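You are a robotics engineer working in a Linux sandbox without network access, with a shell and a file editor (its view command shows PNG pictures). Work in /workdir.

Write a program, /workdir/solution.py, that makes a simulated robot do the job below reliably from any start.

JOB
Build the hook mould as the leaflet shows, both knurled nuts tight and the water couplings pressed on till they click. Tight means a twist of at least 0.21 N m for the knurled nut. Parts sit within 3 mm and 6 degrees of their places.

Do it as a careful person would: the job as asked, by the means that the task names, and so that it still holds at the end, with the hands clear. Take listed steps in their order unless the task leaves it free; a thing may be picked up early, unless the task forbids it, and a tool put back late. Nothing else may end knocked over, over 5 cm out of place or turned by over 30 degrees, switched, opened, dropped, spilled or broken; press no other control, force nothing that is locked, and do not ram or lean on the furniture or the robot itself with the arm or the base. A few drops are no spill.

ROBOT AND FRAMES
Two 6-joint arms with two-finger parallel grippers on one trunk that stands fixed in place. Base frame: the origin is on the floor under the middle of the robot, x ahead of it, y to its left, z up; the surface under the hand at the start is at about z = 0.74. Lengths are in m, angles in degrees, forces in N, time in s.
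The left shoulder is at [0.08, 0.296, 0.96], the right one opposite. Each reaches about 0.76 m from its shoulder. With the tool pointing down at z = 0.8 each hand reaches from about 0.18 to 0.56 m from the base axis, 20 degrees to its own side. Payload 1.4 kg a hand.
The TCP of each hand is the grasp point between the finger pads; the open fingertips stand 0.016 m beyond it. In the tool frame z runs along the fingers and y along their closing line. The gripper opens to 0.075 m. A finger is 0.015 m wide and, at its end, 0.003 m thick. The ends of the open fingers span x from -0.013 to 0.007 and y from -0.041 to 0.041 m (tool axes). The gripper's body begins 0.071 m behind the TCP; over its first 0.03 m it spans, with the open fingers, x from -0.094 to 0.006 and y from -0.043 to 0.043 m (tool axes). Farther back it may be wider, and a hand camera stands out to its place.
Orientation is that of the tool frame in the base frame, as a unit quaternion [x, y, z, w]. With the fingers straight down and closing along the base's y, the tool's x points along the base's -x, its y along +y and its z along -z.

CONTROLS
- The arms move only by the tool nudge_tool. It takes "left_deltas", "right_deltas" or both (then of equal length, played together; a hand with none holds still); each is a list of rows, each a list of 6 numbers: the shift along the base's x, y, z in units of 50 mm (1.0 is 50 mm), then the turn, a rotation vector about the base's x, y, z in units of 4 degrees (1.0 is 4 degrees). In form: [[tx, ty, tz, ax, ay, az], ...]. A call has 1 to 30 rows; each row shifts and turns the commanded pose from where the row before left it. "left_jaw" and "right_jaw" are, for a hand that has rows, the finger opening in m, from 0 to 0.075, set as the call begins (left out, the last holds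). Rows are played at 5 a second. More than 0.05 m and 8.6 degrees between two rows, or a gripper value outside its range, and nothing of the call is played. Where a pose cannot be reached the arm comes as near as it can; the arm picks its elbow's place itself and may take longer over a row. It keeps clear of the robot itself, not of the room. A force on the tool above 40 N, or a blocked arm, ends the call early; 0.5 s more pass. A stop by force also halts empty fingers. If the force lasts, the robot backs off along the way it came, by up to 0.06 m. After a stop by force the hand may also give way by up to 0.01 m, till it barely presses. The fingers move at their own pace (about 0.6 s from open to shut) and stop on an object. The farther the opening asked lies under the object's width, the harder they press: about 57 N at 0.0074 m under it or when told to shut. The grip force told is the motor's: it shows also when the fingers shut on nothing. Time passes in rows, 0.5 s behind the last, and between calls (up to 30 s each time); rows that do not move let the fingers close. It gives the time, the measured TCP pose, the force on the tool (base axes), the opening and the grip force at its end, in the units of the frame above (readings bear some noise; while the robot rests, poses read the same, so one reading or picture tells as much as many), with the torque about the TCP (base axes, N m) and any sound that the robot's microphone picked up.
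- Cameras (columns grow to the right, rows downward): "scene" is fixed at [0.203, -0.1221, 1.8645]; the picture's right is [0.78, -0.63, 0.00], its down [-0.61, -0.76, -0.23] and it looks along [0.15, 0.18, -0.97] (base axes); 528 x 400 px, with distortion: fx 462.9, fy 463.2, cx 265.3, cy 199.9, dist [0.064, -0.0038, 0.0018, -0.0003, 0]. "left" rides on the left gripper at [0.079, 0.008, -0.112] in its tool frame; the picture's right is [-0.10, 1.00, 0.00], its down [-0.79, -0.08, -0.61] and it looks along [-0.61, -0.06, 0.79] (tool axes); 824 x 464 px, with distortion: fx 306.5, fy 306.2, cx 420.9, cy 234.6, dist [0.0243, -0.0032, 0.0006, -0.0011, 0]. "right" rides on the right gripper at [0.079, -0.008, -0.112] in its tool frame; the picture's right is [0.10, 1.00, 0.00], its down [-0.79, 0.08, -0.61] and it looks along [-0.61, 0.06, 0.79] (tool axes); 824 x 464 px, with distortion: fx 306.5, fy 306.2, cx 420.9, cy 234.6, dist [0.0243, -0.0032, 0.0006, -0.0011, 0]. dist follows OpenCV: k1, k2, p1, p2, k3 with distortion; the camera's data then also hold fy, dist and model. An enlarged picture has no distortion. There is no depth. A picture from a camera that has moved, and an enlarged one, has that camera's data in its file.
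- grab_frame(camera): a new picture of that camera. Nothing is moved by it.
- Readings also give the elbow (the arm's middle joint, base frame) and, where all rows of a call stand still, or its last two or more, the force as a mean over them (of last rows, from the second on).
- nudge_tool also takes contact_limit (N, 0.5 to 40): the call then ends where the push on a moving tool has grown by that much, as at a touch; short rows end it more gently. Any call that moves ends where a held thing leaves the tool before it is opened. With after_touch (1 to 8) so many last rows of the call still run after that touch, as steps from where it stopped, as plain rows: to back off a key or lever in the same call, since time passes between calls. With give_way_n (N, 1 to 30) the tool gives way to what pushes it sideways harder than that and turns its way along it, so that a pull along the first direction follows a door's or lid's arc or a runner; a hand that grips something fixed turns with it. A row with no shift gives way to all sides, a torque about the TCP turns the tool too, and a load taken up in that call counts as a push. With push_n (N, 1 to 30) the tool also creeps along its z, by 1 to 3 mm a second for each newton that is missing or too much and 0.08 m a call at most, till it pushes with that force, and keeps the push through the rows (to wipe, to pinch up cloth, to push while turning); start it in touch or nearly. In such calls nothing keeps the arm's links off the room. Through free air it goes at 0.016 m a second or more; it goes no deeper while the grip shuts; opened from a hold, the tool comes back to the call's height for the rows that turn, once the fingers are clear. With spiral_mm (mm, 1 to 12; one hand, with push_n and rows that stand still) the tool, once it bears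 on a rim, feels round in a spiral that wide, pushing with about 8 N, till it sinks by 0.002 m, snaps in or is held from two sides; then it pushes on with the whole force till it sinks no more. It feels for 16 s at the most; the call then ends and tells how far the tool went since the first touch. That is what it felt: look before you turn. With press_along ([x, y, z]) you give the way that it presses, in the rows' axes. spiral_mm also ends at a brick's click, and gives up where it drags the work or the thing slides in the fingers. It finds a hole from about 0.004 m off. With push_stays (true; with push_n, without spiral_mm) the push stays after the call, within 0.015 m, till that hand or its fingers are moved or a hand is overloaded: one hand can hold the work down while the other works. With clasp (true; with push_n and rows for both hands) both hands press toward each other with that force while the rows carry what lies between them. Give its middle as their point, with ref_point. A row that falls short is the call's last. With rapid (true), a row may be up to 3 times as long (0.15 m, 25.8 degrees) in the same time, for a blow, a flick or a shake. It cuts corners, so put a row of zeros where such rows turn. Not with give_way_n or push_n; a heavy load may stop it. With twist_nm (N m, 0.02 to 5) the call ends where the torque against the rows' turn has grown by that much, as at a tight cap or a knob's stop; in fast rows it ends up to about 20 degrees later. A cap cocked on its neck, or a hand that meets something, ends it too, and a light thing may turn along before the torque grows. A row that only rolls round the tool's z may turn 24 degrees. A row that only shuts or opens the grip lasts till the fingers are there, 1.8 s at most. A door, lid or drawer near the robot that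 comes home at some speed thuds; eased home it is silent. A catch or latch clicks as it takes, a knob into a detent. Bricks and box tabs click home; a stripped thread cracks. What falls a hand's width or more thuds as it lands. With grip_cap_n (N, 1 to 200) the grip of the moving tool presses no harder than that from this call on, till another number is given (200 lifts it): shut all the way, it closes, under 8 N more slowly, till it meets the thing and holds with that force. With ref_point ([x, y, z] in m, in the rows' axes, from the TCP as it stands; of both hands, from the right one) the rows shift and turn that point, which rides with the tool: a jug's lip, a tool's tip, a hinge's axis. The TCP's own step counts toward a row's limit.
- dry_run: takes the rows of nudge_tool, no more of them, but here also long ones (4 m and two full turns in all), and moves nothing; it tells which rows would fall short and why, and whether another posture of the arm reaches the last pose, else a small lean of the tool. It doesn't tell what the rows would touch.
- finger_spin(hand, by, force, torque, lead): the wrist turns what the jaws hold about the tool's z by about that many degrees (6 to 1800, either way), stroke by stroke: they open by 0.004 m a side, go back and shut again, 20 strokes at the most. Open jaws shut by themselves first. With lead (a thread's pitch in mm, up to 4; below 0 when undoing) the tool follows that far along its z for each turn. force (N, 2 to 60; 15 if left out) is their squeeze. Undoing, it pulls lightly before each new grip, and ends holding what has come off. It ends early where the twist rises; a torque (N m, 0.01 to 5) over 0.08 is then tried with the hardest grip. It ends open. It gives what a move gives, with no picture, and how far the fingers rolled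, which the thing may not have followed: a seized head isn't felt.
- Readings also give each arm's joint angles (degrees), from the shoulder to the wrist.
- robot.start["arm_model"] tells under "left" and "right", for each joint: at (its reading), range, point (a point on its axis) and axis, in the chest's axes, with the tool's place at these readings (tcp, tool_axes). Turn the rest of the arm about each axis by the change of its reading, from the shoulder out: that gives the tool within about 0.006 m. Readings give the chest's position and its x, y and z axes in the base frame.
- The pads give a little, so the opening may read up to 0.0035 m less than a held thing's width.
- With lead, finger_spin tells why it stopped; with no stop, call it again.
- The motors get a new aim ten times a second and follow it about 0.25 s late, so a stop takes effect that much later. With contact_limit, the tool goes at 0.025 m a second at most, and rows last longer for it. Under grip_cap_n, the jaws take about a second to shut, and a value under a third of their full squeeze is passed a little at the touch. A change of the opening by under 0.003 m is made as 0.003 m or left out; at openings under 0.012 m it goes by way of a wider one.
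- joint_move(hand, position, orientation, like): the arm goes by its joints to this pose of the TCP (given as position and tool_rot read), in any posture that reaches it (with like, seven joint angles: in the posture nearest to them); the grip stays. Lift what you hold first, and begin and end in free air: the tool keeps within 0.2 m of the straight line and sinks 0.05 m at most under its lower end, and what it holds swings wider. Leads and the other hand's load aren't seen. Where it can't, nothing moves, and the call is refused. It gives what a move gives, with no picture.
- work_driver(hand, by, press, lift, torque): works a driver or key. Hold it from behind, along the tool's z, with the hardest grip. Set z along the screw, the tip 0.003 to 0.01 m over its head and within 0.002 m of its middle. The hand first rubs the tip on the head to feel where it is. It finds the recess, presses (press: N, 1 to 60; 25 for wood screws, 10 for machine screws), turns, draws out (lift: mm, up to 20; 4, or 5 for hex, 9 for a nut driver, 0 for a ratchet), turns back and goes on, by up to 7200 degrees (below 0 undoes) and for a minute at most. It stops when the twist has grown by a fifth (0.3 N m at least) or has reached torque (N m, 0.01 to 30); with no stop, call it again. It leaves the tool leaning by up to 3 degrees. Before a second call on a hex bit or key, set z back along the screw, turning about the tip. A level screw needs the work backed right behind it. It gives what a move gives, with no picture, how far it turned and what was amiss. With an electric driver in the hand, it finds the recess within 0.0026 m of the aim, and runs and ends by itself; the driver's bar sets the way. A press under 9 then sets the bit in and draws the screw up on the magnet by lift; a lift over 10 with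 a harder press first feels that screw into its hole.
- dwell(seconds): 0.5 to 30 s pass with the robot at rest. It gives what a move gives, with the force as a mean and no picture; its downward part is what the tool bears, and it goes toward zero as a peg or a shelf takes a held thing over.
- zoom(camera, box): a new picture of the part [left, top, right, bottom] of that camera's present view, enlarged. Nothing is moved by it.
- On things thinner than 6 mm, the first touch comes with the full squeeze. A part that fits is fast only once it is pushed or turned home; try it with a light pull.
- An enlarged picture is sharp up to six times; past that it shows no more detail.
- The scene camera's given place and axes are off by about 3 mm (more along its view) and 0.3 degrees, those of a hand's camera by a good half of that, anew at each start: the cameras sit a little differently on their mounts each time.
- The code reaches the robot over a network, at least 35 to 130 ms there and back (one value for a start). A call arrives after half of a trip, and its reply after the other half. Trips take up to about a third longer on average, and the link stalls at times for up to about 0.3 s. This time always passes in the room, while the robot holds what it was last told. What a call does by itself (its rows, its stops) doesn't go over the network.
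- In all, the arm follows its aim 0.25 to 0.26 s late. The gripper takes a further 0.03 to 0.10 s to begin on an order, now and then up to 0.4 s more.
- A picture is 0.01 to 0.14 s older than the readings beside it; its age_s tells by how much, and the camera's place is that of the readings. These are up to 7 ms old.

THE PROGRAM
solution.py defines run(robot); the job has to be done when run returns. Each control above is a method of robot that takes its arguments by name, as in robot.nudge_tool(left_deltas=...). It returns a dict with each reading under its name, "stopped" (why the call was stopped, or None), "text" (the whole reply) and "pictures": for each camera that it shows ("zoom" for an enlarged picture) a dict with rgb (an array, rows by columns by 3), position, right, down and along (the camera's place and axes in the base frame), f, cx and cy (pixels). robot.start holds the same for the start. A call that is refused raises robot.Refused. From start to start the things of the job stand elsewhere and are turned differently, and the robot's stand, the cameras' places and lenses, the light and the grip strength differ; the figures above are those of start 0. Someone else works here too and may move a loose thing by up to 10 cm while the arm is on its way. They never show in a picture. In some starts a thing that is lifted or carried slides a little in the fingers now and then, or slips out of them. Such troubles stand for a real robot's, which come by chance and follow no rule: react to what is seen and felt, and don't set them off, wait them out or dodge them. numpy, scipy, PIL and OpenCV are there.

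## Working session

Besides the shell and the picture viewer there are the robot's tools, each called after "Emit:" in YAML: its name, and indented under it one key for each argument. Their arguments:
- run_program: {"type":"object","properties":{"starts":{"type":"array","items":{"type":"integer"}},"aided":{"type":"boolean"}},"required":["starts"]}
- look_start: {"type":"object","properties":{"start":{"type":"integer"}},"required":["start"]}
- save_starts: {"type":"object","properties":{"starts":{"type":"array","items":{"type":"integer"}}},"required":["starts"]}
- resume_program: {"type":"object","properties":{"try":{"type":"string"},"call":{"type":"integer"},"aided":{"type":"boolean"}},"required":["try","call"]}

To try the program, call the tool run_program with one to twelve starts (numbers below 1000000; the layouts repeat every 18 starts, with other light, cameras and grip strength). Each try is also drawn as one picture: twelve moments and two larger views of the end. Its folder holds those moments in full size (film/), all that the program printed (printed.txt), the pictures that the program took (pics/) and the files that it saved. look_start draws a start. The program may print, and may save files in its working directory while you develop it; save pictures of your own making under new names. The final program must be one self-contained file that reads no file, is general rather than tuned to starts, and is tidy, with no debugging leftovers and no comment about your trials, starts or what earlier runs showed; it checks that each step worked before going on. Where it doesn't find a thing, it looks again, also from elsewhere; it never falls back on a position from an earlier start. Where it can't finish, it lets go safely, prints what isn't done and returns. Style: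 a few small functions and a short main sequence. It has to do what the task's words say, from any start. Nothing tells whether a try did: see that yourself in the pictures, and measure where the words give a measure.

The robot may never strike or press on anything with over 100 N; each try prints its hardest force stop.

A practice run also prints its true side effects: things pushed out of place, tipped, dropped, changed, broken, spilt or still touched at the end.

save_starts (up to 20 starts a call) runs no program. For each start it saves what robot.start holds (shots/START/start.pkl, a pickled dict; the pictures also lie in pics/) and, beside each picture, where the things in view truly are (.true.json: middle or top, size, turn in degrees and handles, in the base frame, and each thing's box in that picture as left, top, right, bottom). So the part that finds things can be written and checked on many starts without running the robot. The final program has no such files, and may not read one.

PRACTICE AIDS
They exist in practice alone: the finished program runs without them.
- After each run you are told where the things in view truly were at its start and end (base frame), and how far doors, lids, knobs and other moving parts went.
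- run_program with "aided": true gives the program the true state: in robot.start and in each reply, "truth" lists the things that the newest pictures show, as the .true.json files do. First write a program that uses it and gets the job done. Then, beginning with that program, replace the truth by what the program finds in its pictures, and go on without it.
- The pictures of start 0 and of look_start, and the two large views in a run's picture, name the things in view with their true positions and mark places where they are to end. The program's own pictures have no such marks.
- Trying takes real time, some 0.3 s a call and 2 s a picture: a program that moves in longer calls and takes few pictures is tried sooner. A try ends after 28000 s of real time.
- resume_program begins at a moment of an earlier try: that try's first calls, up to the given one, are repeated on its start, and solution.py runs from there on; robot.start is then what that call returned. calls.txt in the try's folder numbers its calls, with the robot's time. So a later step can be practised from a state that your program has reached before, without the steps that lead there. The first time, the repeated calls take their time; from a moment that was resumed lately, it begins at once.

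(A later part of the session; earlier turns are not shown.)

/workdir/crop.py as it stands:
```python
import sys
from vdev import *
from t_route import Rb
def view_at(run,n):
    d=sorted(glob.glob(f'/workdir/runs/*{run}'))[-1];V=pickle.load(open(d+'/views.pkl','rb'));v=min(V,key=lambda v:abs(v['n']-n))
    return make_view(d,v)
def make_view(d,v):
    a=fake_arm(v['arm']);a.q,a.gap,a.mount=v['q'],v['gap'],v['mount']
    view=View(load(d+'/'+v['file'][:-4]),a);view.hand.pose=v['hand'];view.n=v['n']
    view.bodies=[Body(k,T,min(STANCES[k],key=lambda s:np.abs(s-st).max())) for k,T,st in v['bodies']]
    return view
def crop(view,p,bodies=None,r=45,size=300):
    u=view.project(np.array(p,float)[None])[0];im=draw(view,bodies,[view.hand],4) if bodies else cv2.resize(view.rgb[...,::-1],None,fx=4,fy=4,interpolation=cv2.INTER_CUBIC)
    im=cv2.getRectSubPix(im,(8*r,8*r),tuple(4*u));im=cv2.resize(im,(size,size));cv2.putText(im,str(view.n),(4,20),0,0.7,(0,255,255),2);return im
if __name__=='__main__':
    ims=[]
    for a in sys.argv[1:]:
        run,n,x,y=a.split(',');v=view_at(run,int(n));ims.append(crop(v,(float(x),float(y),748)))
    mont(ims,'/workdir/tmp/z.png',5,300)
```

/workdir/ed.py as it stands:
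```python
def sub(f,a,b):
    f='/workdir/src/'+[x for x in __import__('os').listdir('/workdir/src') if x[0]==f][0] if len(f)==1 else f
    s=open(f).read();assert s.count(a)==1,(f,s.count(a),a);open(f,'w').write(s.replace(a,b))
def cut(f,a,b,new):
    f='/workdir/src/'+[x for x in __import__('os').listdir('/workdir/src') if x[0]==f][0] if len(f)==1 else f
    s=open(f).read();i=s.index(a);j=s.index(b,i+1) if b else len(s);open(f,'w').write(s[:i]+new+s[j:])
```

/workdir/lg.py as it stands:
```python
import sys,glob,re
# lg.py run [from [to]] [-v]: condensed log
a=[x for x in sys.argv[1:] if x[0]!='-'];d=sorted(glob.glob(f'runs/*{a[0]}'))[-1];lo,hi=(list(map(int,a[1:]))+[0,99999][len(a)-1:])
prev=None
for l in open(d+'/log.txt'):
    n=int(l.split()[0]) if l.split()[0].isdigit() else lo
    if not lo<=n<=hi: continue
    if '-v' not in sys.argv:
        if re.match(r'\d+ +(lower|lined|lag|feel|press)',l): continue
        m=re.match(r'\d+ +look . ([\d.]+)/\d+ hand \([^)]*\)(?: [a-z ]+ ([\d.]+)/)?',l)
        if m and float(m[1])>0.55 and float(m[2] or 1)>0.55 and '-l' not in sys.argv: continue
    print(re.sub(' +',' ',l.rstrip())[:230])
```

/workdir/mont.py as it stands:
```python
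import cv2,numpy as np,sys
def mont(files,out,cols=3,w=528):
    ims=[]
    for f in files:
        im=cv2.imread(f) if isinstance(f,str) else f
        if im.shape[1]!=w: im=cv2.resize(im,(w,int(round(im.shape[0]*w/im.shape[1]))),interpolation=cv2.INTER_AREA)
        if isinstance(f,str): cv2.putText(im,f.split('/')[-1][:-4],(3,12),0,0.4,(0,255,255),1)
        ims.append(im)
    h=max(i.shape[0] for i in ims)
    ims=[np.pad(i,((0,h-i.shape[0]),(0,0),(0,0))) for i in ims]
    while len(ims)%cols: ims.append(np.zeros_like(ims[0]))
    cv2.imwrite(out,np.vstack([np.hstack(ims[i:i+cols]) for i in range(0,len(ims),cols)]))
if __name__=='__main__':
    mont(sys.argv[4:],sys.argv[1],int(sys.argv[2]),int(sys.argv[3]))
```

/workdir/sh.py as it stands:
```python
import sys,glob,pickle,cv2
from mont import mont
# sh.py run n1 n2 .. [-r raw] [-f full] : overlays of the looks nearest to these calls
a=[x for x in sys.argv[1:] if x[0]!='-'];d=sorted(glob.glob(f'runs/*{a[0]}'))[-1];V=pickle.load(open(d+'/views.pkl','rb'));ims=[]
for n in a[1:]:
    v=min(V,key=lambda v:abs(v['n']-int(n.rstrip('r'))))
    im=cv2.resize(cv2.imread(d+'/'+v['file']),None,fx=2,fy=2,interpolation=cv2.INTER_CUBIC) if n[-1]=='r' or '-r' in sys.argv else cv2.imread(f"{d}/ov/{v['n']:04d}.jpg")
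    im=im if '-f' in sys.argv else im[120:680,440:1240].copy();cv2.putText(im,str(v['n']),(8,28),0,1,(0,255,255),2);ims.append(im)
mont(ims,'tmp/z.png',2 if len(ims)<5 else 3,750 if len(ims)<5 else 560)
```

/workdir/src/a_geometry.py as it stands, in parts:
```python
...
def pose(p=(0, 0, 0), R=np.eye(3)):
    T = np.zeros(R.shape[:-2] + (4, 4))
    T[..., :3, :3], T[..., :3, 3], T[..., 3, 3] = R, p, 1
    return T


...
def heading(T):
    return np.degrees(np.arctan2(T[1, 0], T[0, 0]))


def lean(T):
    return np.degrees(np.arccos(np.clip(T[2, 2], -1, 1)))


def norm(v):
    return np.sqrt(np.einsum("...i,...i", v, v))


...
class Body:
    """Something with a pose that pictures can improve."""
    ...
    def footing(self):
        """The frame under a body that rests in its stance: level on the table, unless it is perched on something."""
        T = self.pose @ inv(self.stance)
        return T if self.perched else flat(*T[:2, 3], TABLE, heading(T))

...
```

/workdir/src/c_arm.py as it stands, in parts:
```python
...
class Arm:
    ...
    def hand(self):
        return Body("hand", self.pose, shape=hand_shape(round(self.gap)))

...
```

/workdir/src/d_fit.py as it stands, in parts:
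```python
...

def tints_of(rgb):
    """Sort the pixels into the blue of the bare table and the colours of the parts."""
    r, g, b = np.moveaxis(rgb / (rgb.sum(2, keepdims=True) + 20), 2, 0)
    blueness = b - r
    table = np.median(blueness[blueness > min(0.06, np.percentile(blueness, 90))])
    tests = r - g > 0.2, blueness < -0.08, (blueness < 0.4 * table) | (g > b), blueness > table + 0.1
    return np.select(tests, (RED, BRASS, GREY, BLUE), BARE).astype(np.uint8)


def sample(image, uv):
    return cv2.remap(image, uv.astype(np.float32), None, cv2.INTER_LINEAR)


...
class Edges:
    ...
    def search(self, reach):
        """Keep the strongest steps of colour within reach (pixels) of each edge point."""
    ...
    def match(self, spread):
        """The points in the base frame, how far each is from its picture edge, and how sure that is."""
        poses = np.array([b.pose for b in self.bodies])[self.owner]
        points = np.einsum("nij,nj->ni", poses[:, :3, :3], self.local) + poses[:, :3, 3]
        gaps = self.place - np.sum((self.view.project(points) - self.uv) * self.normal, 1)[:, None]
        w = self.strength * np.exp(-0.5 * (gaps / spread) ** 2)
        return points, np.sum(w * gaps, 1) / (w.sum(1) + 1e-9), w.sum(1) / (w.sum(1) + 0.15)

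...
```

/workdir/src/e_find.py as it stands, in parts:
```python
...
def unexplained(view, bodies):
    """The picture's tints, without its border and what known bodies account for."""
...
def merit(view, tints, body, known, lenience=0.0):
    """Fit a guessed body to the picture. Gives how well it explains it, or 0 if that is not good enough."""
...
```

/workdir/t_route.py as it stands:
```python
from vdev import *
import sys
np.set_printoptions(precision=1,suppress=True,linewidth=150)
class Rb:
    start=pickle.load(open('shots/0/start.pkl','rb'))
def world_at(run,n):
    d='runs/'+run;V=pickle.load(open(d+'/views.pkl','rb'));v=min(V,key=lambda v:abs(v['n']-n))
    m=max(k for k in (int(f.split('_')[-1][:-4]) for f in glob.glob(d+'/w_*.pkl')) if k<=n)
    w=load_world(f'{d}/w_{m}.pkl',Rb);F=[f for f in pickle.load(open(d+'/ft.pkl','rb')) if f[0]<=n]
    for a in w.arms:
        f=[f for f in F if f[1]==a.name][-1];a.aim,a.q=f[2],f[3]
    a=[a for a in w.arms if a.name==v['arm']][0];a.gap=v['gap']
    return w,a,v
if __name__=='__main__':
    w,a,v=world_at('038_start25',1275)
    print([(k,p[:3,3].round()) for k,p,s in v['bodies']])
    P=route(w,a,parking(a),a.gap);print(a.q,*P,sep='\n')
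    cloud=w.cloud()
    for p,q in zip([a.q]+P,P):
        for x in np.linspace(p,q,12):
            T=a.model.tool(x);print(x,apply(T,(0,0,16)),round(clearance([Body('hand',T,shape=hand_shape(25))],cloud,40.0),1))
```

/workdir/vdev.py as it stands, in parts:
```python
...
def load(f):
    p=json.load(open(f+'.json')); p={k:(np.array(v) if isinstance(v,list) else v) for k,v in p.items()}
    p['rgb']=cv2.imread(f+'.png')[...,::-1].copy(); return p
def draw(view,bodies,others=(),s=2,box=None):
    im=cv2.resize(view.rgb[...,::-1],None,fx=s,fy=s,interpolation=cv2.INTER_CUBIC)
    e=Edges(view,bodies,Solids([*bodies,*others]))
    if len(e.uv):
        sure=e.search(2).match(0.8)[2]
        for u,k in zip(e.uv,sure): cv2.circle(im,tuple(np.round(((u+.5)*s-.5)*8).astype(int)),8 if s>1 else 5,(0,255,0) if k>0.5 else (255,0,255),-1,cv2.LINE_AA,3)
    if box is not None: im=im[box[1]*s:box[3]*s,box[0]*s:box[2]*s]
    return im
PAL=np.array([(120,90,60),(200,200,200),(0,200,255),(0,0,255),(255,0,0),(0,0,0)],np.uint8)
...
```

```bash
cd /workdir && cat > tmp/e4.py <<'EOF'
from ed import *
cut('d','def tints_of','def sample','''def tints_of(rgb):
    """Sort the pixels into the blue of the bare table and the colours of the parts. The grey gripper shows the cast."""
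    r, g, b = np.moveaxis(rgb / (rgb.sum(2, keepdims=True) + 20), 2, 0)
    table = np.median((b - r)[-70:, 340:500]) + 0.115
    blueness = b - r - np.median(np.r_[table, (b - r)[np.abs(b - r - table) < 0.05]])
    tests = r - g > 0.2, blueness < -0.19, (blueness < -0.066) | (g > b), blueness > 0.1
    return np.select(tests, (RED, BRASS, GREY, BLUE), BARE).astype(np.uint8)


''')
EOF
python tmp/e4.py; python - <<'EOF'
from crop import *
for d in sorted(glob.glob('runs/044_*'))[::2]:
    V=pickle.load(open(d+'/views.pkl','rb'))
    for arm in ('left','right'):
        o=[]
        for v in [v for v in V if v['arm']==arm][::6]:
            rgb=cv2.GaussianBlur(cv2.imread(d+'/'+v['file'])[...,::-1].astype(np.float32),(0,0),.7);r,g,b=np.moveaxis(rgb/(rgb.sum(2,keepdims=True)+20),2,0)
            t=np.median((b-r)[-70:,340:500])+.115;o.append((t,np.median(np.r_[t,(b-r)[np.abs(b-r-t)<.05]])))
        if o: o=np.array(o)*100;print(d,arm,o.min(0),o.max(0))
EOF
python lg.py 044_start250 108 150 -l
```

```text
runs/044_start235 left [10.5 10.1] [14.5 11.6]
runs/044_start235 right [10.1  9.8] [15.2 12.9]
runs/044_start237 left [ 9.8 10.3] [10.8 11.1]
runs/044_start237 right [10.9  9.9] [12.9 12.9]
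runs/044_start239 left [10.4  9.9] [11.4 12. ]
runs/044_start239 right [10.3 10.3] [11.2 12.8]
runs/044_start241 left [12.1 11.9] [12.1 11.9]
runs/044_start244 left [10.7 10.4] [12.1 13.5]
runs/044_start244 right [12.  12.9] [13.7 14.8]
runs/044_start250 left [8.9 9.2] [ 9.2 10.3]
runs/044_start250 right [ 9.8 10.2] [10.7 11. ]
109 ended 1.10
113 astray 0.36 0.72 (-2.0 1.5 -1.0 -0.4 -0.8 0.1)
113 look r 0.75/1164 hand (-2.1 1.3 -0.9 -0.5 -0.6 0.2) spacer 0.82/92 true(0.3 0.2 -0.3 -0.2 -0.9)
113 seated 0.82 0.80 (-0.1 0.1 0.3 -0.8 -0.4 0.2)
113 MARK ejector plate t=170 cpu=23
113 PLAN right ejector plate (598.8 72.2) cost 10.28 w 50 tilt 54 to (507.5 -217.4) stage 0>0 tilt 54
115 look r 0.71/819 hand (-2.2 1.8 -4.8 -0.2 0.3 0.0) ejector plate 0.75/155 true(-0.3 -0.5 -0.5 0.1 0.0)
115 PRINT the ejector plate is not where it was
118 MARK ejector plate t=180 cpu=24
121 look l 0.72/1154 hand (-0.5 -0.4 -0.6 -0.2 0.1 0.1)
121 PLAN right ejector plate (597.9 70.9) cost 12.57 w 50 tilt 54 to (373.1 -415.4) stage 0>0 tilt 54
124 look r 0.72/810 hand (-0.8 -0.2 0.4 -0.0 -0.0 -0.1) ejector plate 0.81/167 true(-0.2 0.2 -0.5 0.2 0.0)
124 PRINT the ejector plate is not where it was
127 MARK ejector plate t=209 cpu=27
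130 look l 0.75/1223 hand (1.0 0.6 0.0 0.0 0.1 -0.3)
130 PLAN left ejector plate (597.9 72.4) cost 12.58 w 53 tilt 30 to (574.9 114.5) stage 0>0 tilt 30
132 astray 0.43 0.68 (1.1 -0.5 -0.2 0.2 -0.1 0.3)
132 look l 0.59/741 hand (0.7 -0.2 0.3 0.3 0.3 0.4) ejector plate 0.26/236 true(-13.9 -64.9 -0.5 -0.2 -0.0) ejector plate:0.26
132 PRINT the ejector plate is not where it was
135 MARK ejector plate t=229 cpu=29
135 PLAN right ejector plate (583.7 8.6) cost 11.84 w 50 tilt 40 to (462.4 -255.9) stage 0>0 tilt 40
138 look r 0.73/726 hand (0.3 0.6 0.2 -0.2 0.1 -0.1) ejector plate 0.83/188 true(-0.1 0.3 -0.5 0.4 0.0)
138 PRINT the ejector plate is not where it was
141 MARK ejector plate t=246 cpu=31
144 look l 0.71/1091 hand (-1.9 -0.8 1.0 0.1 -0.4 -0.2)
144 PLAN right ejector plate (584.0 7.1) cost 13.73 w 50 tilt 40 to (538.9 -218.7) stage 0>0 tilt 40
147 look r 0.72/730 hand (1.1 -0.3 0.1 -0.1 0.1 0.0) ejector plate 0.82/179 true(-0.2 0.2 -0.5 0.4 0.0)
147 PRINT the ejector plate is not where it was
150 MARK ejector plate t=276 cpu=33
```

```bash
cd /workdir && cat > t_conf.py <<'EOF'
from crop import *
import vdev
def FOUND(view,kind,share,seen,colour,bare,body): print('    ',kind,f'stance {lean(body.stance):.0f} perched {body.perched} share {share:.2f} seen {seen:.0f} colour {colour:.2f} bare {bare:.2f}',body.pose[:3,3],round(heading(body.footing())))
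vdev.FOUND=FOUND
ims=[]
for a in sys.argv[1:]:
    run,n,kind,*xy=a.split(',');v=view_at(run,int(n));bs=[b for b in v.bodies if b.kind==kind]
    b=min(bs,key=lambda b:norm(b.pose[:3,3]-v.hand.pose[:3,3]));known=[x for x in v.bodies if x is not b]+[v.hand];un=unexplained(v,known)
    print(run,v.n,b.pose[:3,3],'merit',merit(v,un,Body(b.kind,b.pose,b.stance),known,.17))
    im=draw(v,v.bodies,[v.hand],2)[120:680,440:1240];ims+=[im.copy(),cv2.resize(PAL[un],None,fx=2,fy=2,interpolation=0)[120:680,440:1240].copy()]
mont(ims,'tmp/z.png',4,420)
EOF
python lg.py 044_start236 455 545 -l | cut -c1-170; python t_conf.py "044_start250,124,ejector plate" "044_start240,116,ejector plate" 044_start236,531,insert 044_start236,538,insert
```

```text
456 ! nudge_tool stopped in row 4 (left hand): the held thing left the tool; the commanded pose is now the measured one
456 PRINT stopped in row 4 (left hand): the held thing left the tool; the commanded pose is now the measured one
459 MARK insert t=672 cpu=74
459 PLAN right insert (353.8 -385.2) cost 5.81 w 48 tilt 0 to (475.4 -122.2) tilt 0
462 look r 0.72/364 hand (0.0 -0.2 -0.1 0.1 -0.0 -0.0) insert 0.79/148 true(0.1 -0.1 0.2 0.1 0.0)
464 look r 0.71/370 hand (-0.9 -0.5 -0.3 0.1 0.0 -0.2) insert 0.80/172 true(0.3 0.4 0.2 0.1 0.0)
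468 look r 0.72/390 hand (0.1 -0.2 0.1 0.0 0.0 -0.0) insert 0.78/180 true(0.4 -0.1 0.2 0.3 0.0)
472 look r 0.75/822 hand (-0.2 1.7 1.5 -0.3 0.2 -0.0) insert 0.74/180 true(-0.6 -1.0 0.9 -0.1 0.1)
475 look r 0.75/865 hand (0.8 -0.3 0.0 -0.0 0.1 0.0) insert 0.76/181 true(0.2 -0.5 0.2 0.3 -0.7)
479 look r 0.74/887 hand (0.9 -1.0 -0.7 0.1 -0.0 0.2) insert 0.75/181 true(0.2 -0.1 -0.9 0.1 0.8)
482 look r 0.72/881 hand (0.2 0.8 1.0 -0.2 0.1 -0.0) insert 0.74/182 true(-0.5 -0.5 -0.7 -0.0 0.7)
489 rub 0.80 2.27 9.09
497 ended -1.08
501 look r 0.76/916 hand (1.5 0.5 0.8 -0.3 0.2 0.1) insert 0.79/139 true(0.3 0.5 -1.0 -0.4 -1.5)
501 seated 0.79 1.45 (0.4 0.1 0.7 -1.1 -1.1 0.4)
501 MARK insert t=732 cpu=81
504 look l 0.68/795 hand (-2.0 -2.0 0.3 0.1 -0.2 -0.3) insert 0.73/76 true(-0.1 0.3 -0.0 0.0 -0.3) nut:0.11 coupling:0.43
504 PLAN left insert (372.2 208.6) cost 12.14 w 47.30 tilt 0 to (376.1 203.4) stage 90>90 tilt 0
506 look l 0.61/360 hand (-0.2 -0.1 -0.5 -0.1 -0.1 0.1) insert 0.65/122 true(-2.3 0.1 0.4 -2.0 0.0) base:0.45 nut:0.14
510 look l 0.64/376 hand (-0.3 0.1 -0.0 0.0 -0.1 0.0) insert 0.66/150 true(-2.4 1.2 0.4 -0.2 0.0)
515 look l 0.64/354 hand (-0.1 -0.1 0.3 0.0 -0.0 0.0) insert 0.65/162 true(-1.9 1.6 0.4 -0.2 0.0)
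519 look l 0.60/248 hand (0.9 -1.0 0.9 0.3 0.2 -0.1) insert 0.63/163 true(-1.2 0.3 0.5 -81.6 0.7)
529 look l 0.61/197 hand (-0.1 -1.5 1.3 0.3 0.1 0.1) insert 0.64/132 true(-0.5 0.2 0.4 -1.5 0.0)
529 MARK insert t=770 cpu=88
529 PLAN left insert (378.1 202.2) cost 9.44 w 47.30 tilt 36 to (378.5 57.8) stage 90>0 tilt 54
531 look l 0.66/215 hand (-0.0 -1.0 -0.6 0.2 -0.0 0.1) insert 0.87/95 true(-1.0 0.1 0.4 -1.6 0.0) coupling:0.30
531 PRINT the insert is not where it was
534 MARK insert t=783 cpu=90
536 astray 0.32 0.18 (-7.2 1.1 -6.6 -0.3 -1.8 -0.2)
536 astray 0.32 0.23 (-9.9 -36.3 2.0 -1.5 -0.2 -8.2)
536 look l 0.47/227 hand (0.4 0.5 -0.3 -0.1 0.1 0.1) ejector plate:0.16 pocket plate:0.19
536 PLAN left insert (378.6 200.7) cost 11.44 w 47.30 tilt 36 to (400.8 56.6) stage 90>0 tilt 54
538 look l 0.69/201 hand (0.3 -0.3 -0.1 0.1 -0.1 0.1) insert 0.87/83 true(-1.8 -0.3 0.4 -1.4 0.0)
538 PRINT the insert is not where it was
541 MARK insert t=803 cpu=95
543 look l 0.50/188 hand (0.2 0.4 0.1 0.0 -0.0 -0.2) nut:0.04
543 PLAN left insert (379.3 202.5) cost 12.18 w 15.30 tilt 0 to (364.7 217.9) stage 90>90 tilt 0
545 look l 0.68/1021 hand (-0.1 -2.0 0.4 0.0 -0.0 0.3) insert 0.79/95 true(-1.3 -0.0 0.4 -1.0 0.0)
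     ejector plate stance 0 perched False share 0.81 seen 167 colour 0.17 bare 0.50 [599.   71.6 740.1] 74
044_start250 124 [599.   71.7 740. ] merit 0
     ejector plate stance 0 perched False share 0.79 seen 184 colour 0.14 bare 0.56 [596.1 -12.5 740. ] 88
044_start240 116 [596.1 -12.6 740. ] merit 0
     insert stance 90 perched False share 0.86 seen 96 colour 0.29 bare 0.98 [378.6 202.2 757.6] 83
044_start236 531 [378.6 202.3 757.6] merit 0
     insert stance 90 perched False share 0.87 seen 83 colour 0.25 bare 0.96 [379.4 202.6 757.6] 83
044_start236 538 [379.4 202.7 757.6] merit 0
```

View /workdir/tmp/z.png

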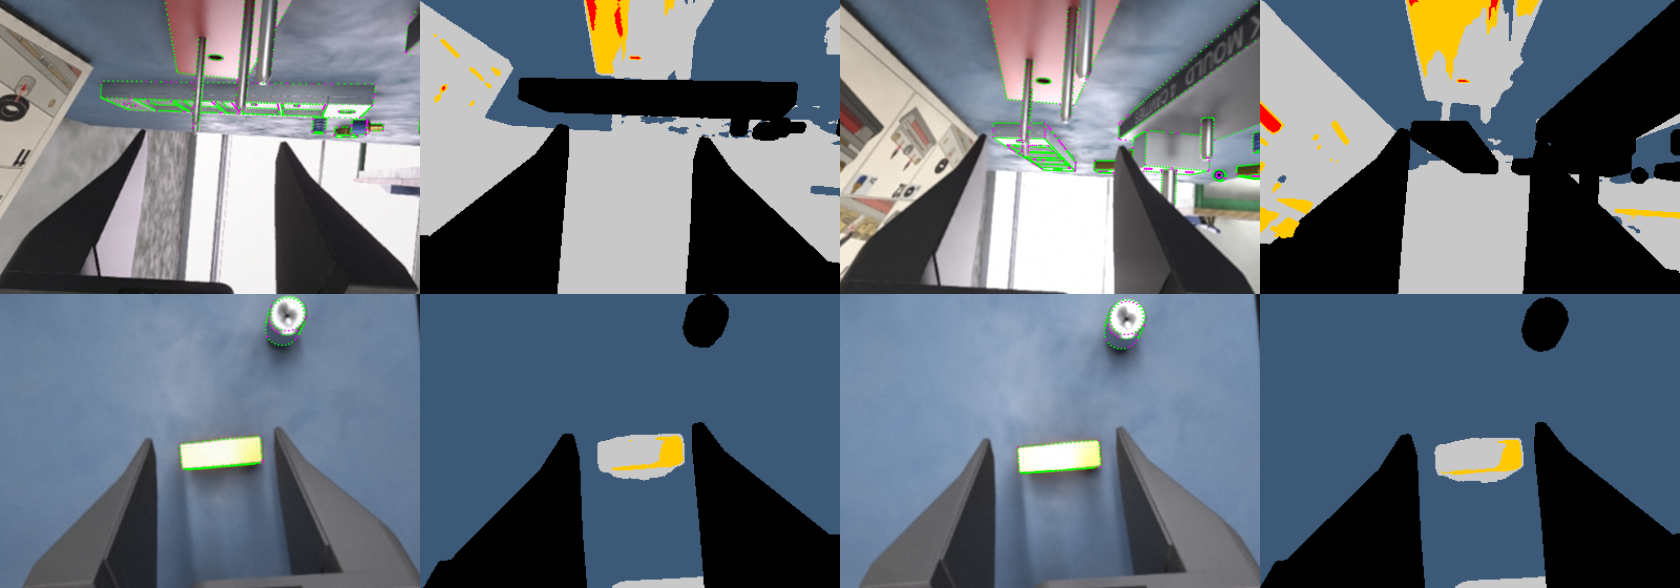

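```bash
cd /workdir && python lg.py 044_start236 545 700 | grep -E "PLAN|PRINT" | cut -c1-120 | head -40; python lg.py 044_start235 195 345 | cut -c1-190
```

```text
565 PLAN left insert (364.0 216.8) cost 9.41 w 47.30 tilt 36 to (387.5 61.7) stage 90>0 tilt 54
567 PRINT the insert is not where it was
572 PLAN left insert (371.7 231.7) cost 9.54 w 47.30 tilt 36 to (376.2 155.4) stage 90>0 tilt 54
574 PRINT the insert is not where it was
577 PLAN left insert (362.0 236.2) cost 12.72 w 15.30 tilt 0 to (371.6 -13.3) stage 90>90 tilt 0
579 PRINT the insert is not where it was
582 PLAN left insert (363.8 217.8) cost 11.42 w 47.30 tilt 36 to (401.4 63.0) stage 90>0 tilt 54
584 PRINT the insert is not where it was
589 PLAN left insert (372.1 232.0) cost 11.44 w 47.30 tilt 36 to (361.2 78.1) stage 90>0 tilt 54
591 PRINT the insert is not where it was
594 PLAN left insert (370.4 233.1) cost 12.14 w 47.30 tilt 0 to (365.5 232.0) stage 90>90 tilt 0
596 PRINT the insert is not where it was
599 PLAN left insert (364.4 218.5) cost 12.21 w 47.30 tilt 0 to (350.3 203.2) stage 90>90 tilt 0
601 PRINT the insert is not where it was
604 PLAN left insert (363.7 215.7) cost 13.53 w 15.30 tilt 30 to (369.6 224.6) stage 90>90 tilt 30
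628 PLAN left insert (382.6 222.0) cost 9.37 w 47.30 tilt 36 to (360.4 187.0) stage 90>0 tilt 54
630 PRINT the insert is not where it was
635 PLAN left insert (382.2 222.8) cost 12.18 w 47.30 tilt 0 to (356.0 212.7) stage 90>90 tilt 0
659 PLAN left insert (355.2 212.4) cost 9.45 w 47.30 tilt 36 to (392.0 118.2) stage 90>0 tilt 54
661 PRINT the insert is not where it was
666 PLAN left insert (354.8 213.9) cost 11.52 w 47.30 tilt 36 to (419.0 89.8) stage 90>0 tilt 54
668 PRINT the insert is not where it was
673 PLAN left insert (354.9 213.6) cost 12.15 w 47.30 tilt 0 to (360.3 226.4) stage 90>90 tilt 0
693 PLAN left insert (359.7 226.4) cost 9.42 w 47.30 tilt 36 to (380.8 165.5) stage 90>0 tilt 54
695 PRINT the insert is not where it was
700 PLAN right insert (332.0 -96.1) cost 15.21 w 47.30 tilt 54 to (315.2 -136.1) stage 180>90 tilt 36
195 ended 1.20
200 seated 0.75 0.32 (-0.5 -0.1 -0.1 0.5 0.1 -0.2)
200 MARK spring t=277 cpu=28
200 PLAN left spring (402.0 301.8) cost 4.66 w 15.60 tilt 0 to (417.9 48.1) tilt 0
203 look l 0.39/194 hand (1.0 -0.8 -0.1 0.0 0.1 -0.0) spring 0.75/40 true(-0.1 -0.0 0.6 0.0 0.0) nut:0.27 coupling:0.29 coupling:0.30
207 look l 0.62/200 hand (1.1 -4.2 -1.9 0.9 0.1 0.0) spring 0.34/48 true(4.6 -0.9 0.6 0.0 0.0) spring:0.34
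207 PRINT the spring is no longer there
210 MARK spring t=299 cpu=34
210 PLAN left spring (401.3 303.2) cost 4.08 w 15.60 tilt 0 to (417.9 48.1) tilt 0
225 astray 0.16 0.71 (5.1 -5.5 3.7 -0.4 0.8 0.1)
227 PRINT held up (0.1 -3.0 4.9 -3.5 0.2 0.1) (-0.2 0.5 0.1 -0.3 -0.1 0.1) 6.51 -10.41
229 astray 0.40 0.71 (5.4 -1.0 -0.5 -0.6 -0.4 -0.2)
232 PRINT held up (-0.0 2.3 3.3 -7.6 0.9 0.4) (0.1 2.2 -1.2 1.1 -0.1 -0.0) 21.95 -3.88
234 astray 0.20 0.67 (-11.1 7.2 -7.5 -1.9 -0.6 0.0)
238 PRINT held up (0.2 2.6 4.7 -7.1 1.6 0.4) (0.1 0.1 2.5 -1.4 0.3 0.1) 2.87 6.76
240 astray 0.24 0.73 (7.8 -5.3 7.6 1.3 1.5 -0.0)
253 rub 0.80 2.23 1.04
254 rub 1.10 1.97 2.22
255 rub 1.40 2.76 1.04
256 rub 1.80 2.55 1.48
257 rub 2.30 4.65 3.53
258 rub 3 4.98 0.75
259 rub 4 5.63 1.37
260 ended 17.62
266 astray 0.48 0.75 (-1.8 -1.7 -1.9 -0.4 -0.4 0.2)
274 astray 0.44 0.72 (-0.8 2.8 -0.2 -0.0 -0.4 -0.0)
287 rub 0.80 2.22 1.90
288 rub 1.10 2.65 -0.56
289 rub 1.40 4.62 2.39
290 rub 1.80 6.36 2.75
291 ended 7.58
294 swinging (-1.1 0.5 -2.0)
316 rub 0.80 10.10 22.73
320 rub 0.80 7.15 14.26
329 ended -2.12
333 swinging (-1.3 0.4 1.9)
335 astray 0.13 0.23 (2.6 12.5 -2.9 0.0 -0.7 0.6)
335 astray 0.13 0.38 (22.9 -20.3 -0.1 0.4 0.1 0.7)
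335 look l 0.16/1047 hand (0.0 0.4 -0.6 -0.2 0.2 0.1) spring 0.13/44 true(-3.1 -13.7 0.6 0.0 0.0) base:0.13 spacer:0.29 spacer:0.11 ejector plate:0.23 spring:0.13 wooden block:0.13 runner ba
335 seated 0.13 0.00 (0.0 0.0 0.0 0.0 0.0 0.0)
337 astray 0.28 0.66 (5.4 6.6 4.1 -1.2 1.0 0.1)
337 look l 0.73/1241 hand (5.4 7.1 3.8 -1.0 1.1 0.1) spring 0.32/30 true(-3.1 -13.7 0.6 0.0 0.0) spring:0.32
337 seated 0.32 0.00 (0.0 0.0 0.0 0.0 0.0 0.0)
339 astray 0.26 0.69 (-6.0 -4.9 -3.0 0.9 -0.8 -0.1)
339 look l 0.74/1158 hand (-6.1 -4.8 -3.1 0.9 -0.8 -0.1) spring 0.31/30 true(-3.1 -13.7 0.6 0.0 0.0) spring:0.31
339 seated 0.31 0.00 (0.0 0.0 0.0 0.0 0.0 0.0)
339 PRINT the spring has not gone right down
342 MARK spring t=480 cpu=45
342 PLAN right spring (634.6 -193.6) cost 7.40 w 15.60 tilt 48 to (417.9 48.1) tilt 48
```

```bash
cd /workdir && python lg.py 044_start235 112 243 -l | grep -v rub | cut -c1-170
```

```text
113 ended 0.46
117 look l 0.76/1311 hand (0.8 2.7 1.3 0.0 -0.4 -0.0) spacer 0.85/82 true(0.3 -0.8 0.1 -0.3 -1.0)
117 seated 0.85 0.43 (0.1 0.3 -0.1 -1.0 -0.1 0.3)
117 MARK ejector plate t=158 cpu=20
117 PLAN left ejector plate (522.6 19.1) cost 8.91 w 50 tilt 30 to (282.4 227.4) stage 0>0 tilt 30
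119 astray 0.28 0.74 (-4.0 4.9 1.2 -0.5 -0.4 -0.1)
119 look l 0.78/810 hand (-4.0 4.7 0.2 -0.3 -0.0 -0.0) ejector plate 0.84/152 true(0.2 -0.1 -0.5 0.0 0.0)
122 astray 0.28 0.74 (-1.1 2.7 -0.6 -0.4 -0.2 -0.1)
122 look l 0.77/662 hand (-0.0 2.6 -1.9 -0.0 -0.3 0.2) ejector plate 0.77/176 true(0.3 0.9 -0.5 0.2 0.0)
131 astray 0.23 0.69 (-2.6 5.2 -1.6 -0.0 0.2 -0.3)
131 look l 0.72/654 hand (-1.6 4.7 -0.9 -0.5 -0.1 0.1) ejector plate 0.58/144 true(0.1 4.6 -0.5 0.4 0.0)
136 ! nudge_tool stopped in row 5 (left hand): the held thing left the tool; the commanded pose is now the measured one
136 PRINT stopped in row 5 (left hand): the held thing left the tool; the commanded pose is now the measured one
139 MARK ejector plate t=186 cpu=22
141 astray 0.18 0.66 (-7.8 6.3 1.9 -0.7 -1.0 -0.4)
141 look l 0.71/1284 hand (-7.0 6.5 2.1 -0.6 -1.0 -0.6)
141 PLAN right ejector plate (516.9 21.5) cost 8.50 w 50 tilt 30 to (419.6 -346.1) stage 0>0 tilt 30
144 look r 0.78/1163 hand (-3.2 -0.8 0.3 -0.1 0.1 0.0) ejector plate 0.84/153 true(0.1 0.8 -0.5 0.1 0.0) bush:0.43
147 look r 0.75/918 hand (1.5 0.2 -0.2 -0.0 0.0 -0.1) ejector plate 0.74/162 true(0.3 0.6 -0.5 -0.0 0.0)
151 look r 0.75/839 hand (1.0 -0.9 0.9 0.2 0.1 -0.0) ejector plate 0.74/151 true(-0.3 0.7 -0.5 0.1 0.0)
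158 look r 0.77/581 hand (1.0 -0.2 0.6 0.1 -0.1 0.2) ejector plate 0.78/150 true(0.9 -0.8 -0.6 0.6 -0.2)
166 look r 0.78/468 hand (1.3 -0.2 0.9 0.1 -0.0 0.1) ejector plate 0.83/162 true(2.0 -1.2 -0.5 -0.2 0.0)
166 MARK ejector plate t=231 cpu=26
166 PLAN right ejector plate (419.7 -346.4) cost 1.01 w 50 tilt 10 to (410.7 -0.3) tilt 10
168 look r 0.76/702 hand (-1.2 1.2 0.1 -0.1 0.1 -0.1) ejector plate 0.81/162 true(1.9 0.0 -0.5 0.0 0.0)
171 look r 0.75/660 hand (-0.2 0.2 -0.0 0.0 0.0 -0.0) ejector plate 0.83/192 true(2.1 0.2 -0.5 -0.1 0.0)
174 look r 0.71/634 hand (-0.3 0.0 0.2 0.0 0.0 -0.1) ejector plate 0.78/214 true(1.9 0.3 -0.5 -0.1 0.0)
179 look r 0.75/993 hand (2.2 -2.7 -0.9 0.1 0.1 -0.1) ejector plate 0.78/211 true(0.8 -0.6 -0.2 0.0 -0.2)
181 look r 0.75/987 hand (-0.1 -0.4 -0.3 0.1 -0.0 0.0) ejector plate 0.77/211 true(0.4 -0.3 -0.7 -0.2 -0.5) spring:0.38
184 look r 0.75/1007 hand (-0.1 0.5 0.2 -0.0 0.1 -0.1) ejector plate 0.78/214 true(-0.0 0.5 -0.9 -0.0 -0.3) spring:0.30
195 ended 1.20
200 look r 0.70/1150 hand (-2.8 -2.3 0.4 0.2 -0.1 0.1) ejector plate 0.75/161 true(0.2 -0.5 -0.4 0.2 -0.5)
200 seated 0.75 0.32 (-0.5 -0.1 -0.1 0.5 0.1 -0.2)
200 MARK spring t=277 cpu=28
200 PLAN left spring (402.0 301.8) cost 4.66 w 15.60 tilt 0 to (417.9 48.1) tilt 0
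203 look l 0.39/194 hand (1.0 -0.8 -0.1 0.0 0.1 -0.0) spring 0.75/40 true(-0.1 -0.0 0.6 0.0 0.0) nut:0.27 coupling:0.29 coupling:0.30
207 look l 0.62/200 hand (1.1 -4.2 -1.9 0.9 0.1 0.0) spring 0.34/48 true(4.6 -0.9 0.6 0.0 0.0) spring:0.34
207 PRINT the spring is no longer there
210 MARK spring t=299 cpu=34
210 PLAN left spring (401.3 303.2) cost 4.08 w 15.60 tilt 0 to (417.9 48.1) tilt 0
212 look l 0.77/604 hand (0.6 -0.7 -0.6 0.1 0.2 -0.0) spring 0.82/41 true(0.3 -1.9 0.6 0.0 0.0)
215 look l 0.76/491 hand (0.4 -0.2 -0.0 0.0 -0.0 0.1) spring 0.78/48 true(0.3 -2.1 0.6 0.0 0.0)
221 look l 0.73/436 hand (-0.2 0.1 -0.2 -0.0 0.0 -0.0) spring 0.73/52 true(0.6 -2.6 0.6 0.0 0.0)
225 astray 0.16 0.71 (5.1 -5.5 3.7 -0.4 0.8 0.1)
225 look l 0.76/1149 hand (4.0 -4.7 3.7 0.4 1.0 0.1) spring 0.64/54 true(-0.3 -1.7 -3.0 0.0 -0.0)
227 PRINT held up (0.1 -3.0 4.9 -3.5 0.2 0.1) (-0.2 0.5 0.1 -0.3 -0.1 0.1) 6.51 -10.41
229 astray 0.40 0.71 (5.4 -1.0 -0.5 -0.6 -0.4 -0.2)
229 look l 0.75/1032 hand (5.0 -0.4 -1.2 0.1 0.1 -0.3) spring 0.69/54 true(-1.0 -1.6 -3.2 0.0 -0.9) spacer:0.40
232 PRINT held up (-0.0 2.3 3.3 -7.6 0.9 0.4) (0.1 2.2 -1.2 1.1 -0.1 -0.0) 21.95 -3.88
234 astray 0.20 0.67 (-11.1 7.2 -7.5 -1.9 -0.6 0.0)
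234 look l 0.77/1019 hand (-9.9 6.5 -7.8 -2.1 -2.4 0.2) spring 0.66/54 true(-0.1 -1.3 -1.8 0.0 -0.3)
238 PRINT held up (0.2 2.6 4.7 -7.1 1.6 0.4) (0.1 0.1 2.5 -1.4 0.3 0.1) 2.87 6.76
240 astray 0.24 0.73 (7.8 -5.3 7.6 1.3 1.5 -0.0)
240 look l 0.75/998 hand (7.6 -5.1 7.9 1.5 1.7 -0.2) spring 0.64/54 true(0.5 -1.3 -2.0 0.0 1.3)
```

```bash
cd /workdir && cat > ftl.py <<'EOF'
import sys,glob,pickle,numpy as np
np.set_printoptions(precision=1,suppress=True,linewidth=200)
d=sorted(glob.glob(f'runs/*{sys.argv[1]}'))[-1];a,b=int(sys.argv[2]),int(sys.argv[3])
for n,name,aim,q,f,m,h in pickle.load(open(d+'/ft.pkl','rb')):
    if a<=n<=b: print(n,name[0],q,aim-q,np.array(f),h or '')
EOF
python ftl.py 044_start235 216 245; python sh.py 044_start235 225 229 234 240 -f
```

```text
216 l [  4.1  43.2  98.5  44.5   0.9 -57.6] [-0.4  0.4  0.2 -0.4 -0.5 -0. ] [-0.1  0.7  1.4] 
217 l [  4.   43.1  98.8  44.6   1.  -57.7] [-0.3  0.4  0.2 -0.6 -0.4  0. ] [ 0.7 -0.2  0.4] 
218 l [  4.   43.1  99.6  43.5   1.  -57.7] [-0.2  0.3 -0.5  0.2 -0.2  0.1] [-2.3 -0.1 -0.3] 
219 l [  4.1  43.1  98.8  44.3   0.9 -57.7] [-0.2  0.1 -0.3  0.1 -0.1  0.1] [-0.4  0.  -0.3] 
220 l [  4.1  43.   98.7  44.3   1.1 -57.5] [-0.2  0.3 -0.2  0.1 -0.2 -0. ] [0.5 0.1 0.3] 
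222 l [  4.1  40.4  97.7  48.3   1.  -57.6] [-0.1 -0.3 -0.3  0.3 -0.2 -0. ] [-0.1  0.  -1.1] spring
223 l [  4.   40.   97.5  48.6   1.1 -57.7] [-0.  -0.3 -0.2  0.1 -0.1  0.1] [-1.9  0.3 -0.2] spring
224 l [-36.7  69.   31.2  84.2   0.9  46.2] [-0.2  0.5  0.1 -0.3 -0.1  0.1] [ 3.4 -2.5 -0.1] spring
226 l [-36.9  72.5  27.   83.9   1.7  46.4] [ 0.   0.1  1.4 -0.8  0.  -0. ] [ 1.8 -2.4  0.8] spring
227 l [-36.8  75.4  24.5  86.3   1.6  46.2] [ 0.1 -3.   4.9 -3.5  0.2  0.1] [ 1.4 -0.4 -0.7] spring
228 l [-37.1  73.6  27.2  84.9   1.6  46.3] [ 0.1  2.2 -1.2  1.1 -0.1 -0. ] [-3.7  2.3  3.8] spring
230 l [-36.9  70.6  30.2  81.4   1.6  45.9] [-0.2  2.5  1.7 -1.4 -0.   0.2] [ 2.6 -1.4  5.9] spring
231 l [-37.1  68.5  34.6  79.    1.3  46.1] [-0.1  4.8  0.1 -1.4  0.3  0.3] [-2.4  1.4 10.4] spring
232 l [-37.2  73.2  29.9  85.2   1.   46. ] [-0.   2.3  3.3 -7.6  0.9  0.4] [-3.7  2.5  9.8] spring
233 l [-37.2  75.4  26.3  87.7   0.6  45.9] [ 0.1  0.1  2.5 -1.4  0.3  0.1] [1.2 0.  3.7] spring
235 l [-37.1  70.6  32.5  81.8   0.7  46.1] [ 0.2  2.   1.9 -1.2  0.9  0.1] [ 0.1 -1.6  5. ] spring
236 l [-37.1  70.5  34.3  81.8   0.8  46. ] [ 0.3  4.  -0.6 -1.   1.4  0.1] [-4.7  4.   7.6] spring
237 l [-37.   73.1  29.6  85.1   1.1  45.9] [ 0.3  3.4  1.7 -4.1  1.6  0.3] [ 2.2 -2.  10.7] spring
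238 l [-36.9  73.3  28.8  85.1   1.3  45.9] [ 0.2  2.6  4.7 -7.1  1.6  0.4] [-3.5  0.7 12. ] spring
239 l [-37.1  71.9  31.8  83.6   0.9  45.9] [ 0.3  1.5 -0.6  0.   0.7  0.1] [ 0.9 -1.9 -0.2] spring
241 l [-36.9  76.4  25.2  88.5   1.5  45.8] [-0.1 -0.6  0.8 -4.3  0.   0.3] [ 2.6 -2.1 -1.1] spring
242 l [-37.3  74.4  25.1  81.1   1.2  45.9] [-0.1 -0.7  1.8 -1.2 -0.3  0.3] [-3.5  2.5  0.2] spring
243 l [-37.1  73.1  27.4  83.1   0.8  46. ] [-0.3  0.5  0.6 -0.1 -0.2  0.3] [0.5 0.5 0.3] spring
244 l [-37.4  76.   23.2  87.3   0.6  46.1] [-0.2 -1.2  3.5 -3.2  0.1  0.1] [ 2.6 -1.8  1.3] spring
245 l [-37.4  73.4  27.6  83.3   0.7  45.9] [-0.  -0.3  2.1 -2.3  0.2  0.2] [ 2.1 -1.7  1.3] spring
```

View /workdir/tmp/z.png

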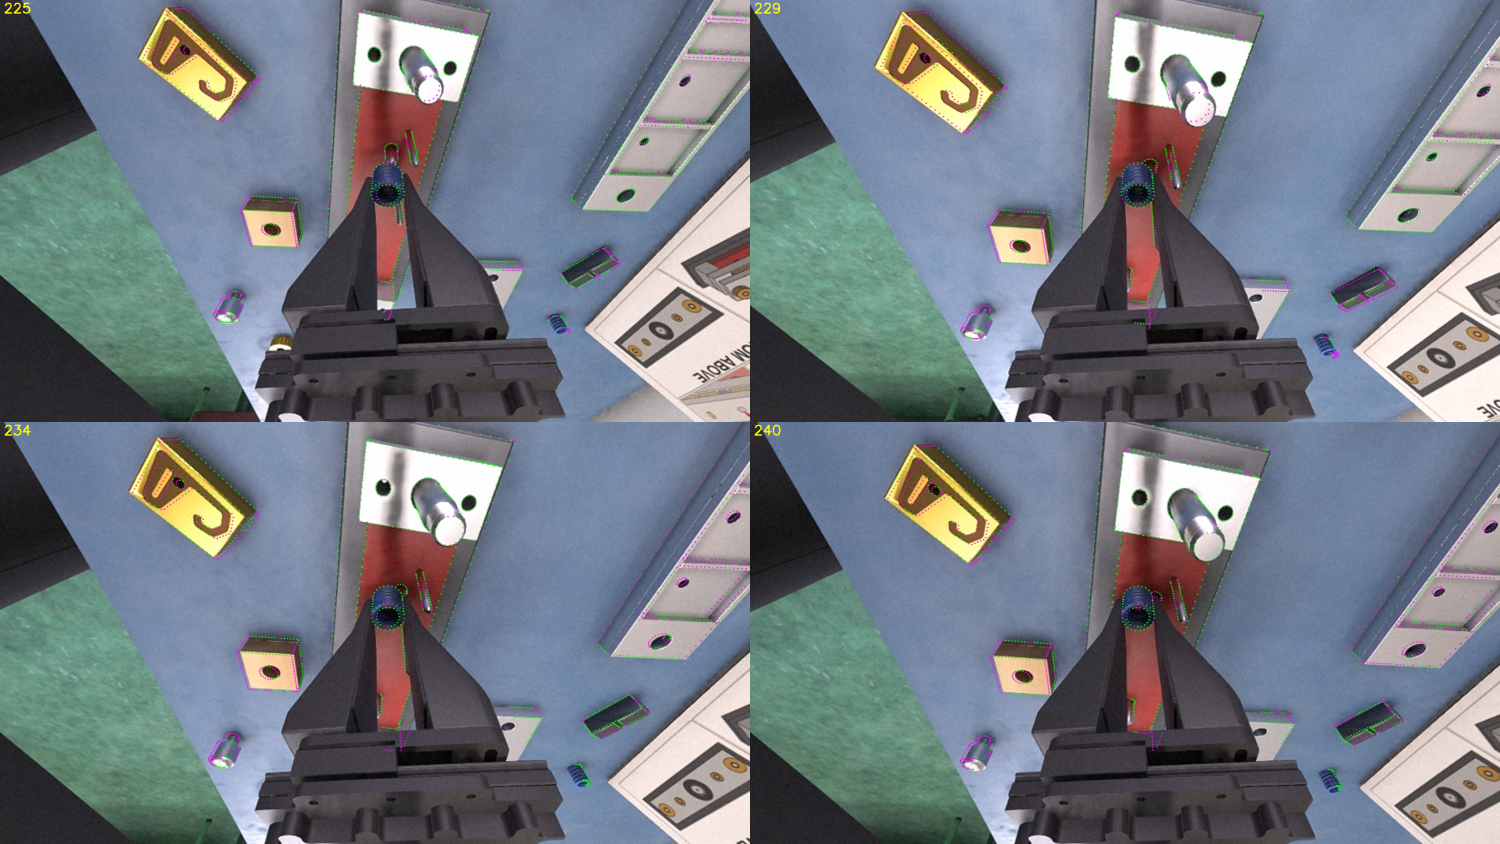

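```bash
cd /workdir && cat > t1.py <<'EOF'
import glob,re,pickle,numpy as np
np.set_printoptions(precision=1,suppress=True,linewidth=200)
A=[]
for d in sorted(glob.glob('runs/04[14]_*')):
    V=pickle.load(open(d+'/views.pkl','rb'));L=[l for l in open(d+'/log.txt') if re.match(r'\d+ +look',l)];o={'l':[],'r':[]}
    for v,l in zip(V,L):
        e=np.array(re.search(r'hand \(([^)]*)\)',l)[1].split(),float)
        if v['n']>30: o[v['arm'][0]].append(np.linalg.norm(e[:3]));A.append((v['q'][2],np.linalg.norm(e[:3])))
    print(d[5:],*[f"{k} {len(x)} {np.percentile(x,[50,90,98])}" for k,x in o.items() if x])
A=np.array(A)
for a,b in zip((0,30,35,40,50,70,100),(30,35,40,50,70,100,180)):
    x=A[(A[:,0]>=a)&(A[:,0]<b),1];print(a,b,len(x),np.percentile(x,[50,90,98]))
EOF
python t1.py
```

```text
041_start202 l 139 [0.8 1.8 2.5] r 24 [0.6 1.6 1.8]
041_start204 l 47 [1.4 2.6 3.1] r 15 [0.9 3.2 3.5]
041_start206 l 122 [0.7 1.7 3.2] r 70 [0.8 2.1 3.5]
041_start207 l 149 [0.6 1.2 1.9] r 153 [0.7 1.4 3. ]
041_start209 l 76 [0.9 2.5 3.9] r 140 [0.9 2.2 3.6]
041_start210 l 129 [0.7 1.8 2.3] r 68 [0.8 2.6 3.5]
041_start211 l 173 [0.7 1.7 2.2] r 144 [0.7 1.8 2.5]
041_start212 l 93 [0.8 1.9 2.7] r 102 [1.  2.1 2.6]
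041_start213 l 159 [0.8 1.8 2.7] r 215 [0.7 1.4 2.2]
041_start214 l 151 [0.7 1.9 3.4] r 142 [0.6 1.4 2.4]
041_start215 l 62 [0.7 1.7 2.6] r 177 [0.6 1.3 2. ]
041_start216 l 159 [0.9 2.2 3.3] r 67 [0.9 2.4 3.3]
044_start235 l 138 [1.2 3.2 9.7] r 193 [0.8 1.7 3.2]
044_start236 l 118 [0.5 1.5 3.6] r 74 [0.9 2.3 3.4]
044_start237 l 80 [0.8 1.3 1.9] r 124 [0.8 2.2 3.2]
044_start238 l 196 [0.8 1.6 2.3] r 29 [0.7 1.8 2.3]
044_start239 l 128 [0.6 1.7 2.2] r 81 [0.7 1.6 2.5]
044_start240 l 106 [0.8 1.7 3.3] r 83 [1.1 3.1 4.9]
044_start241
044_start243
044_start244 l 112 [0.9 2.  2.6] r 131 [0.9 1.9 3.7]
044_start247 l 100 [0.9 2.3 3.2] r 91 [1.  2.8 4. ]
044_start250 l 25 [0.7 2.  3.1] r 31 [1.  2.8 4.8]
044_start251 l 83 [0.6 2.1 3.2] r 123 [0.7 1.9 2.6]
0 30 13 [ 2.3  5.1 12. ]
30 35 22 [ 1.8  6.5 10. ]
35 40 36 [1.2 2.2 4.2]
40 50 162 [1.1 2.4 4. ]
50 70 988 [0.9 2.2 3.2]
70 100 1855 [0.8 1.9 3.2]
100 180 1746 [0.6 1.6 2.7]
```

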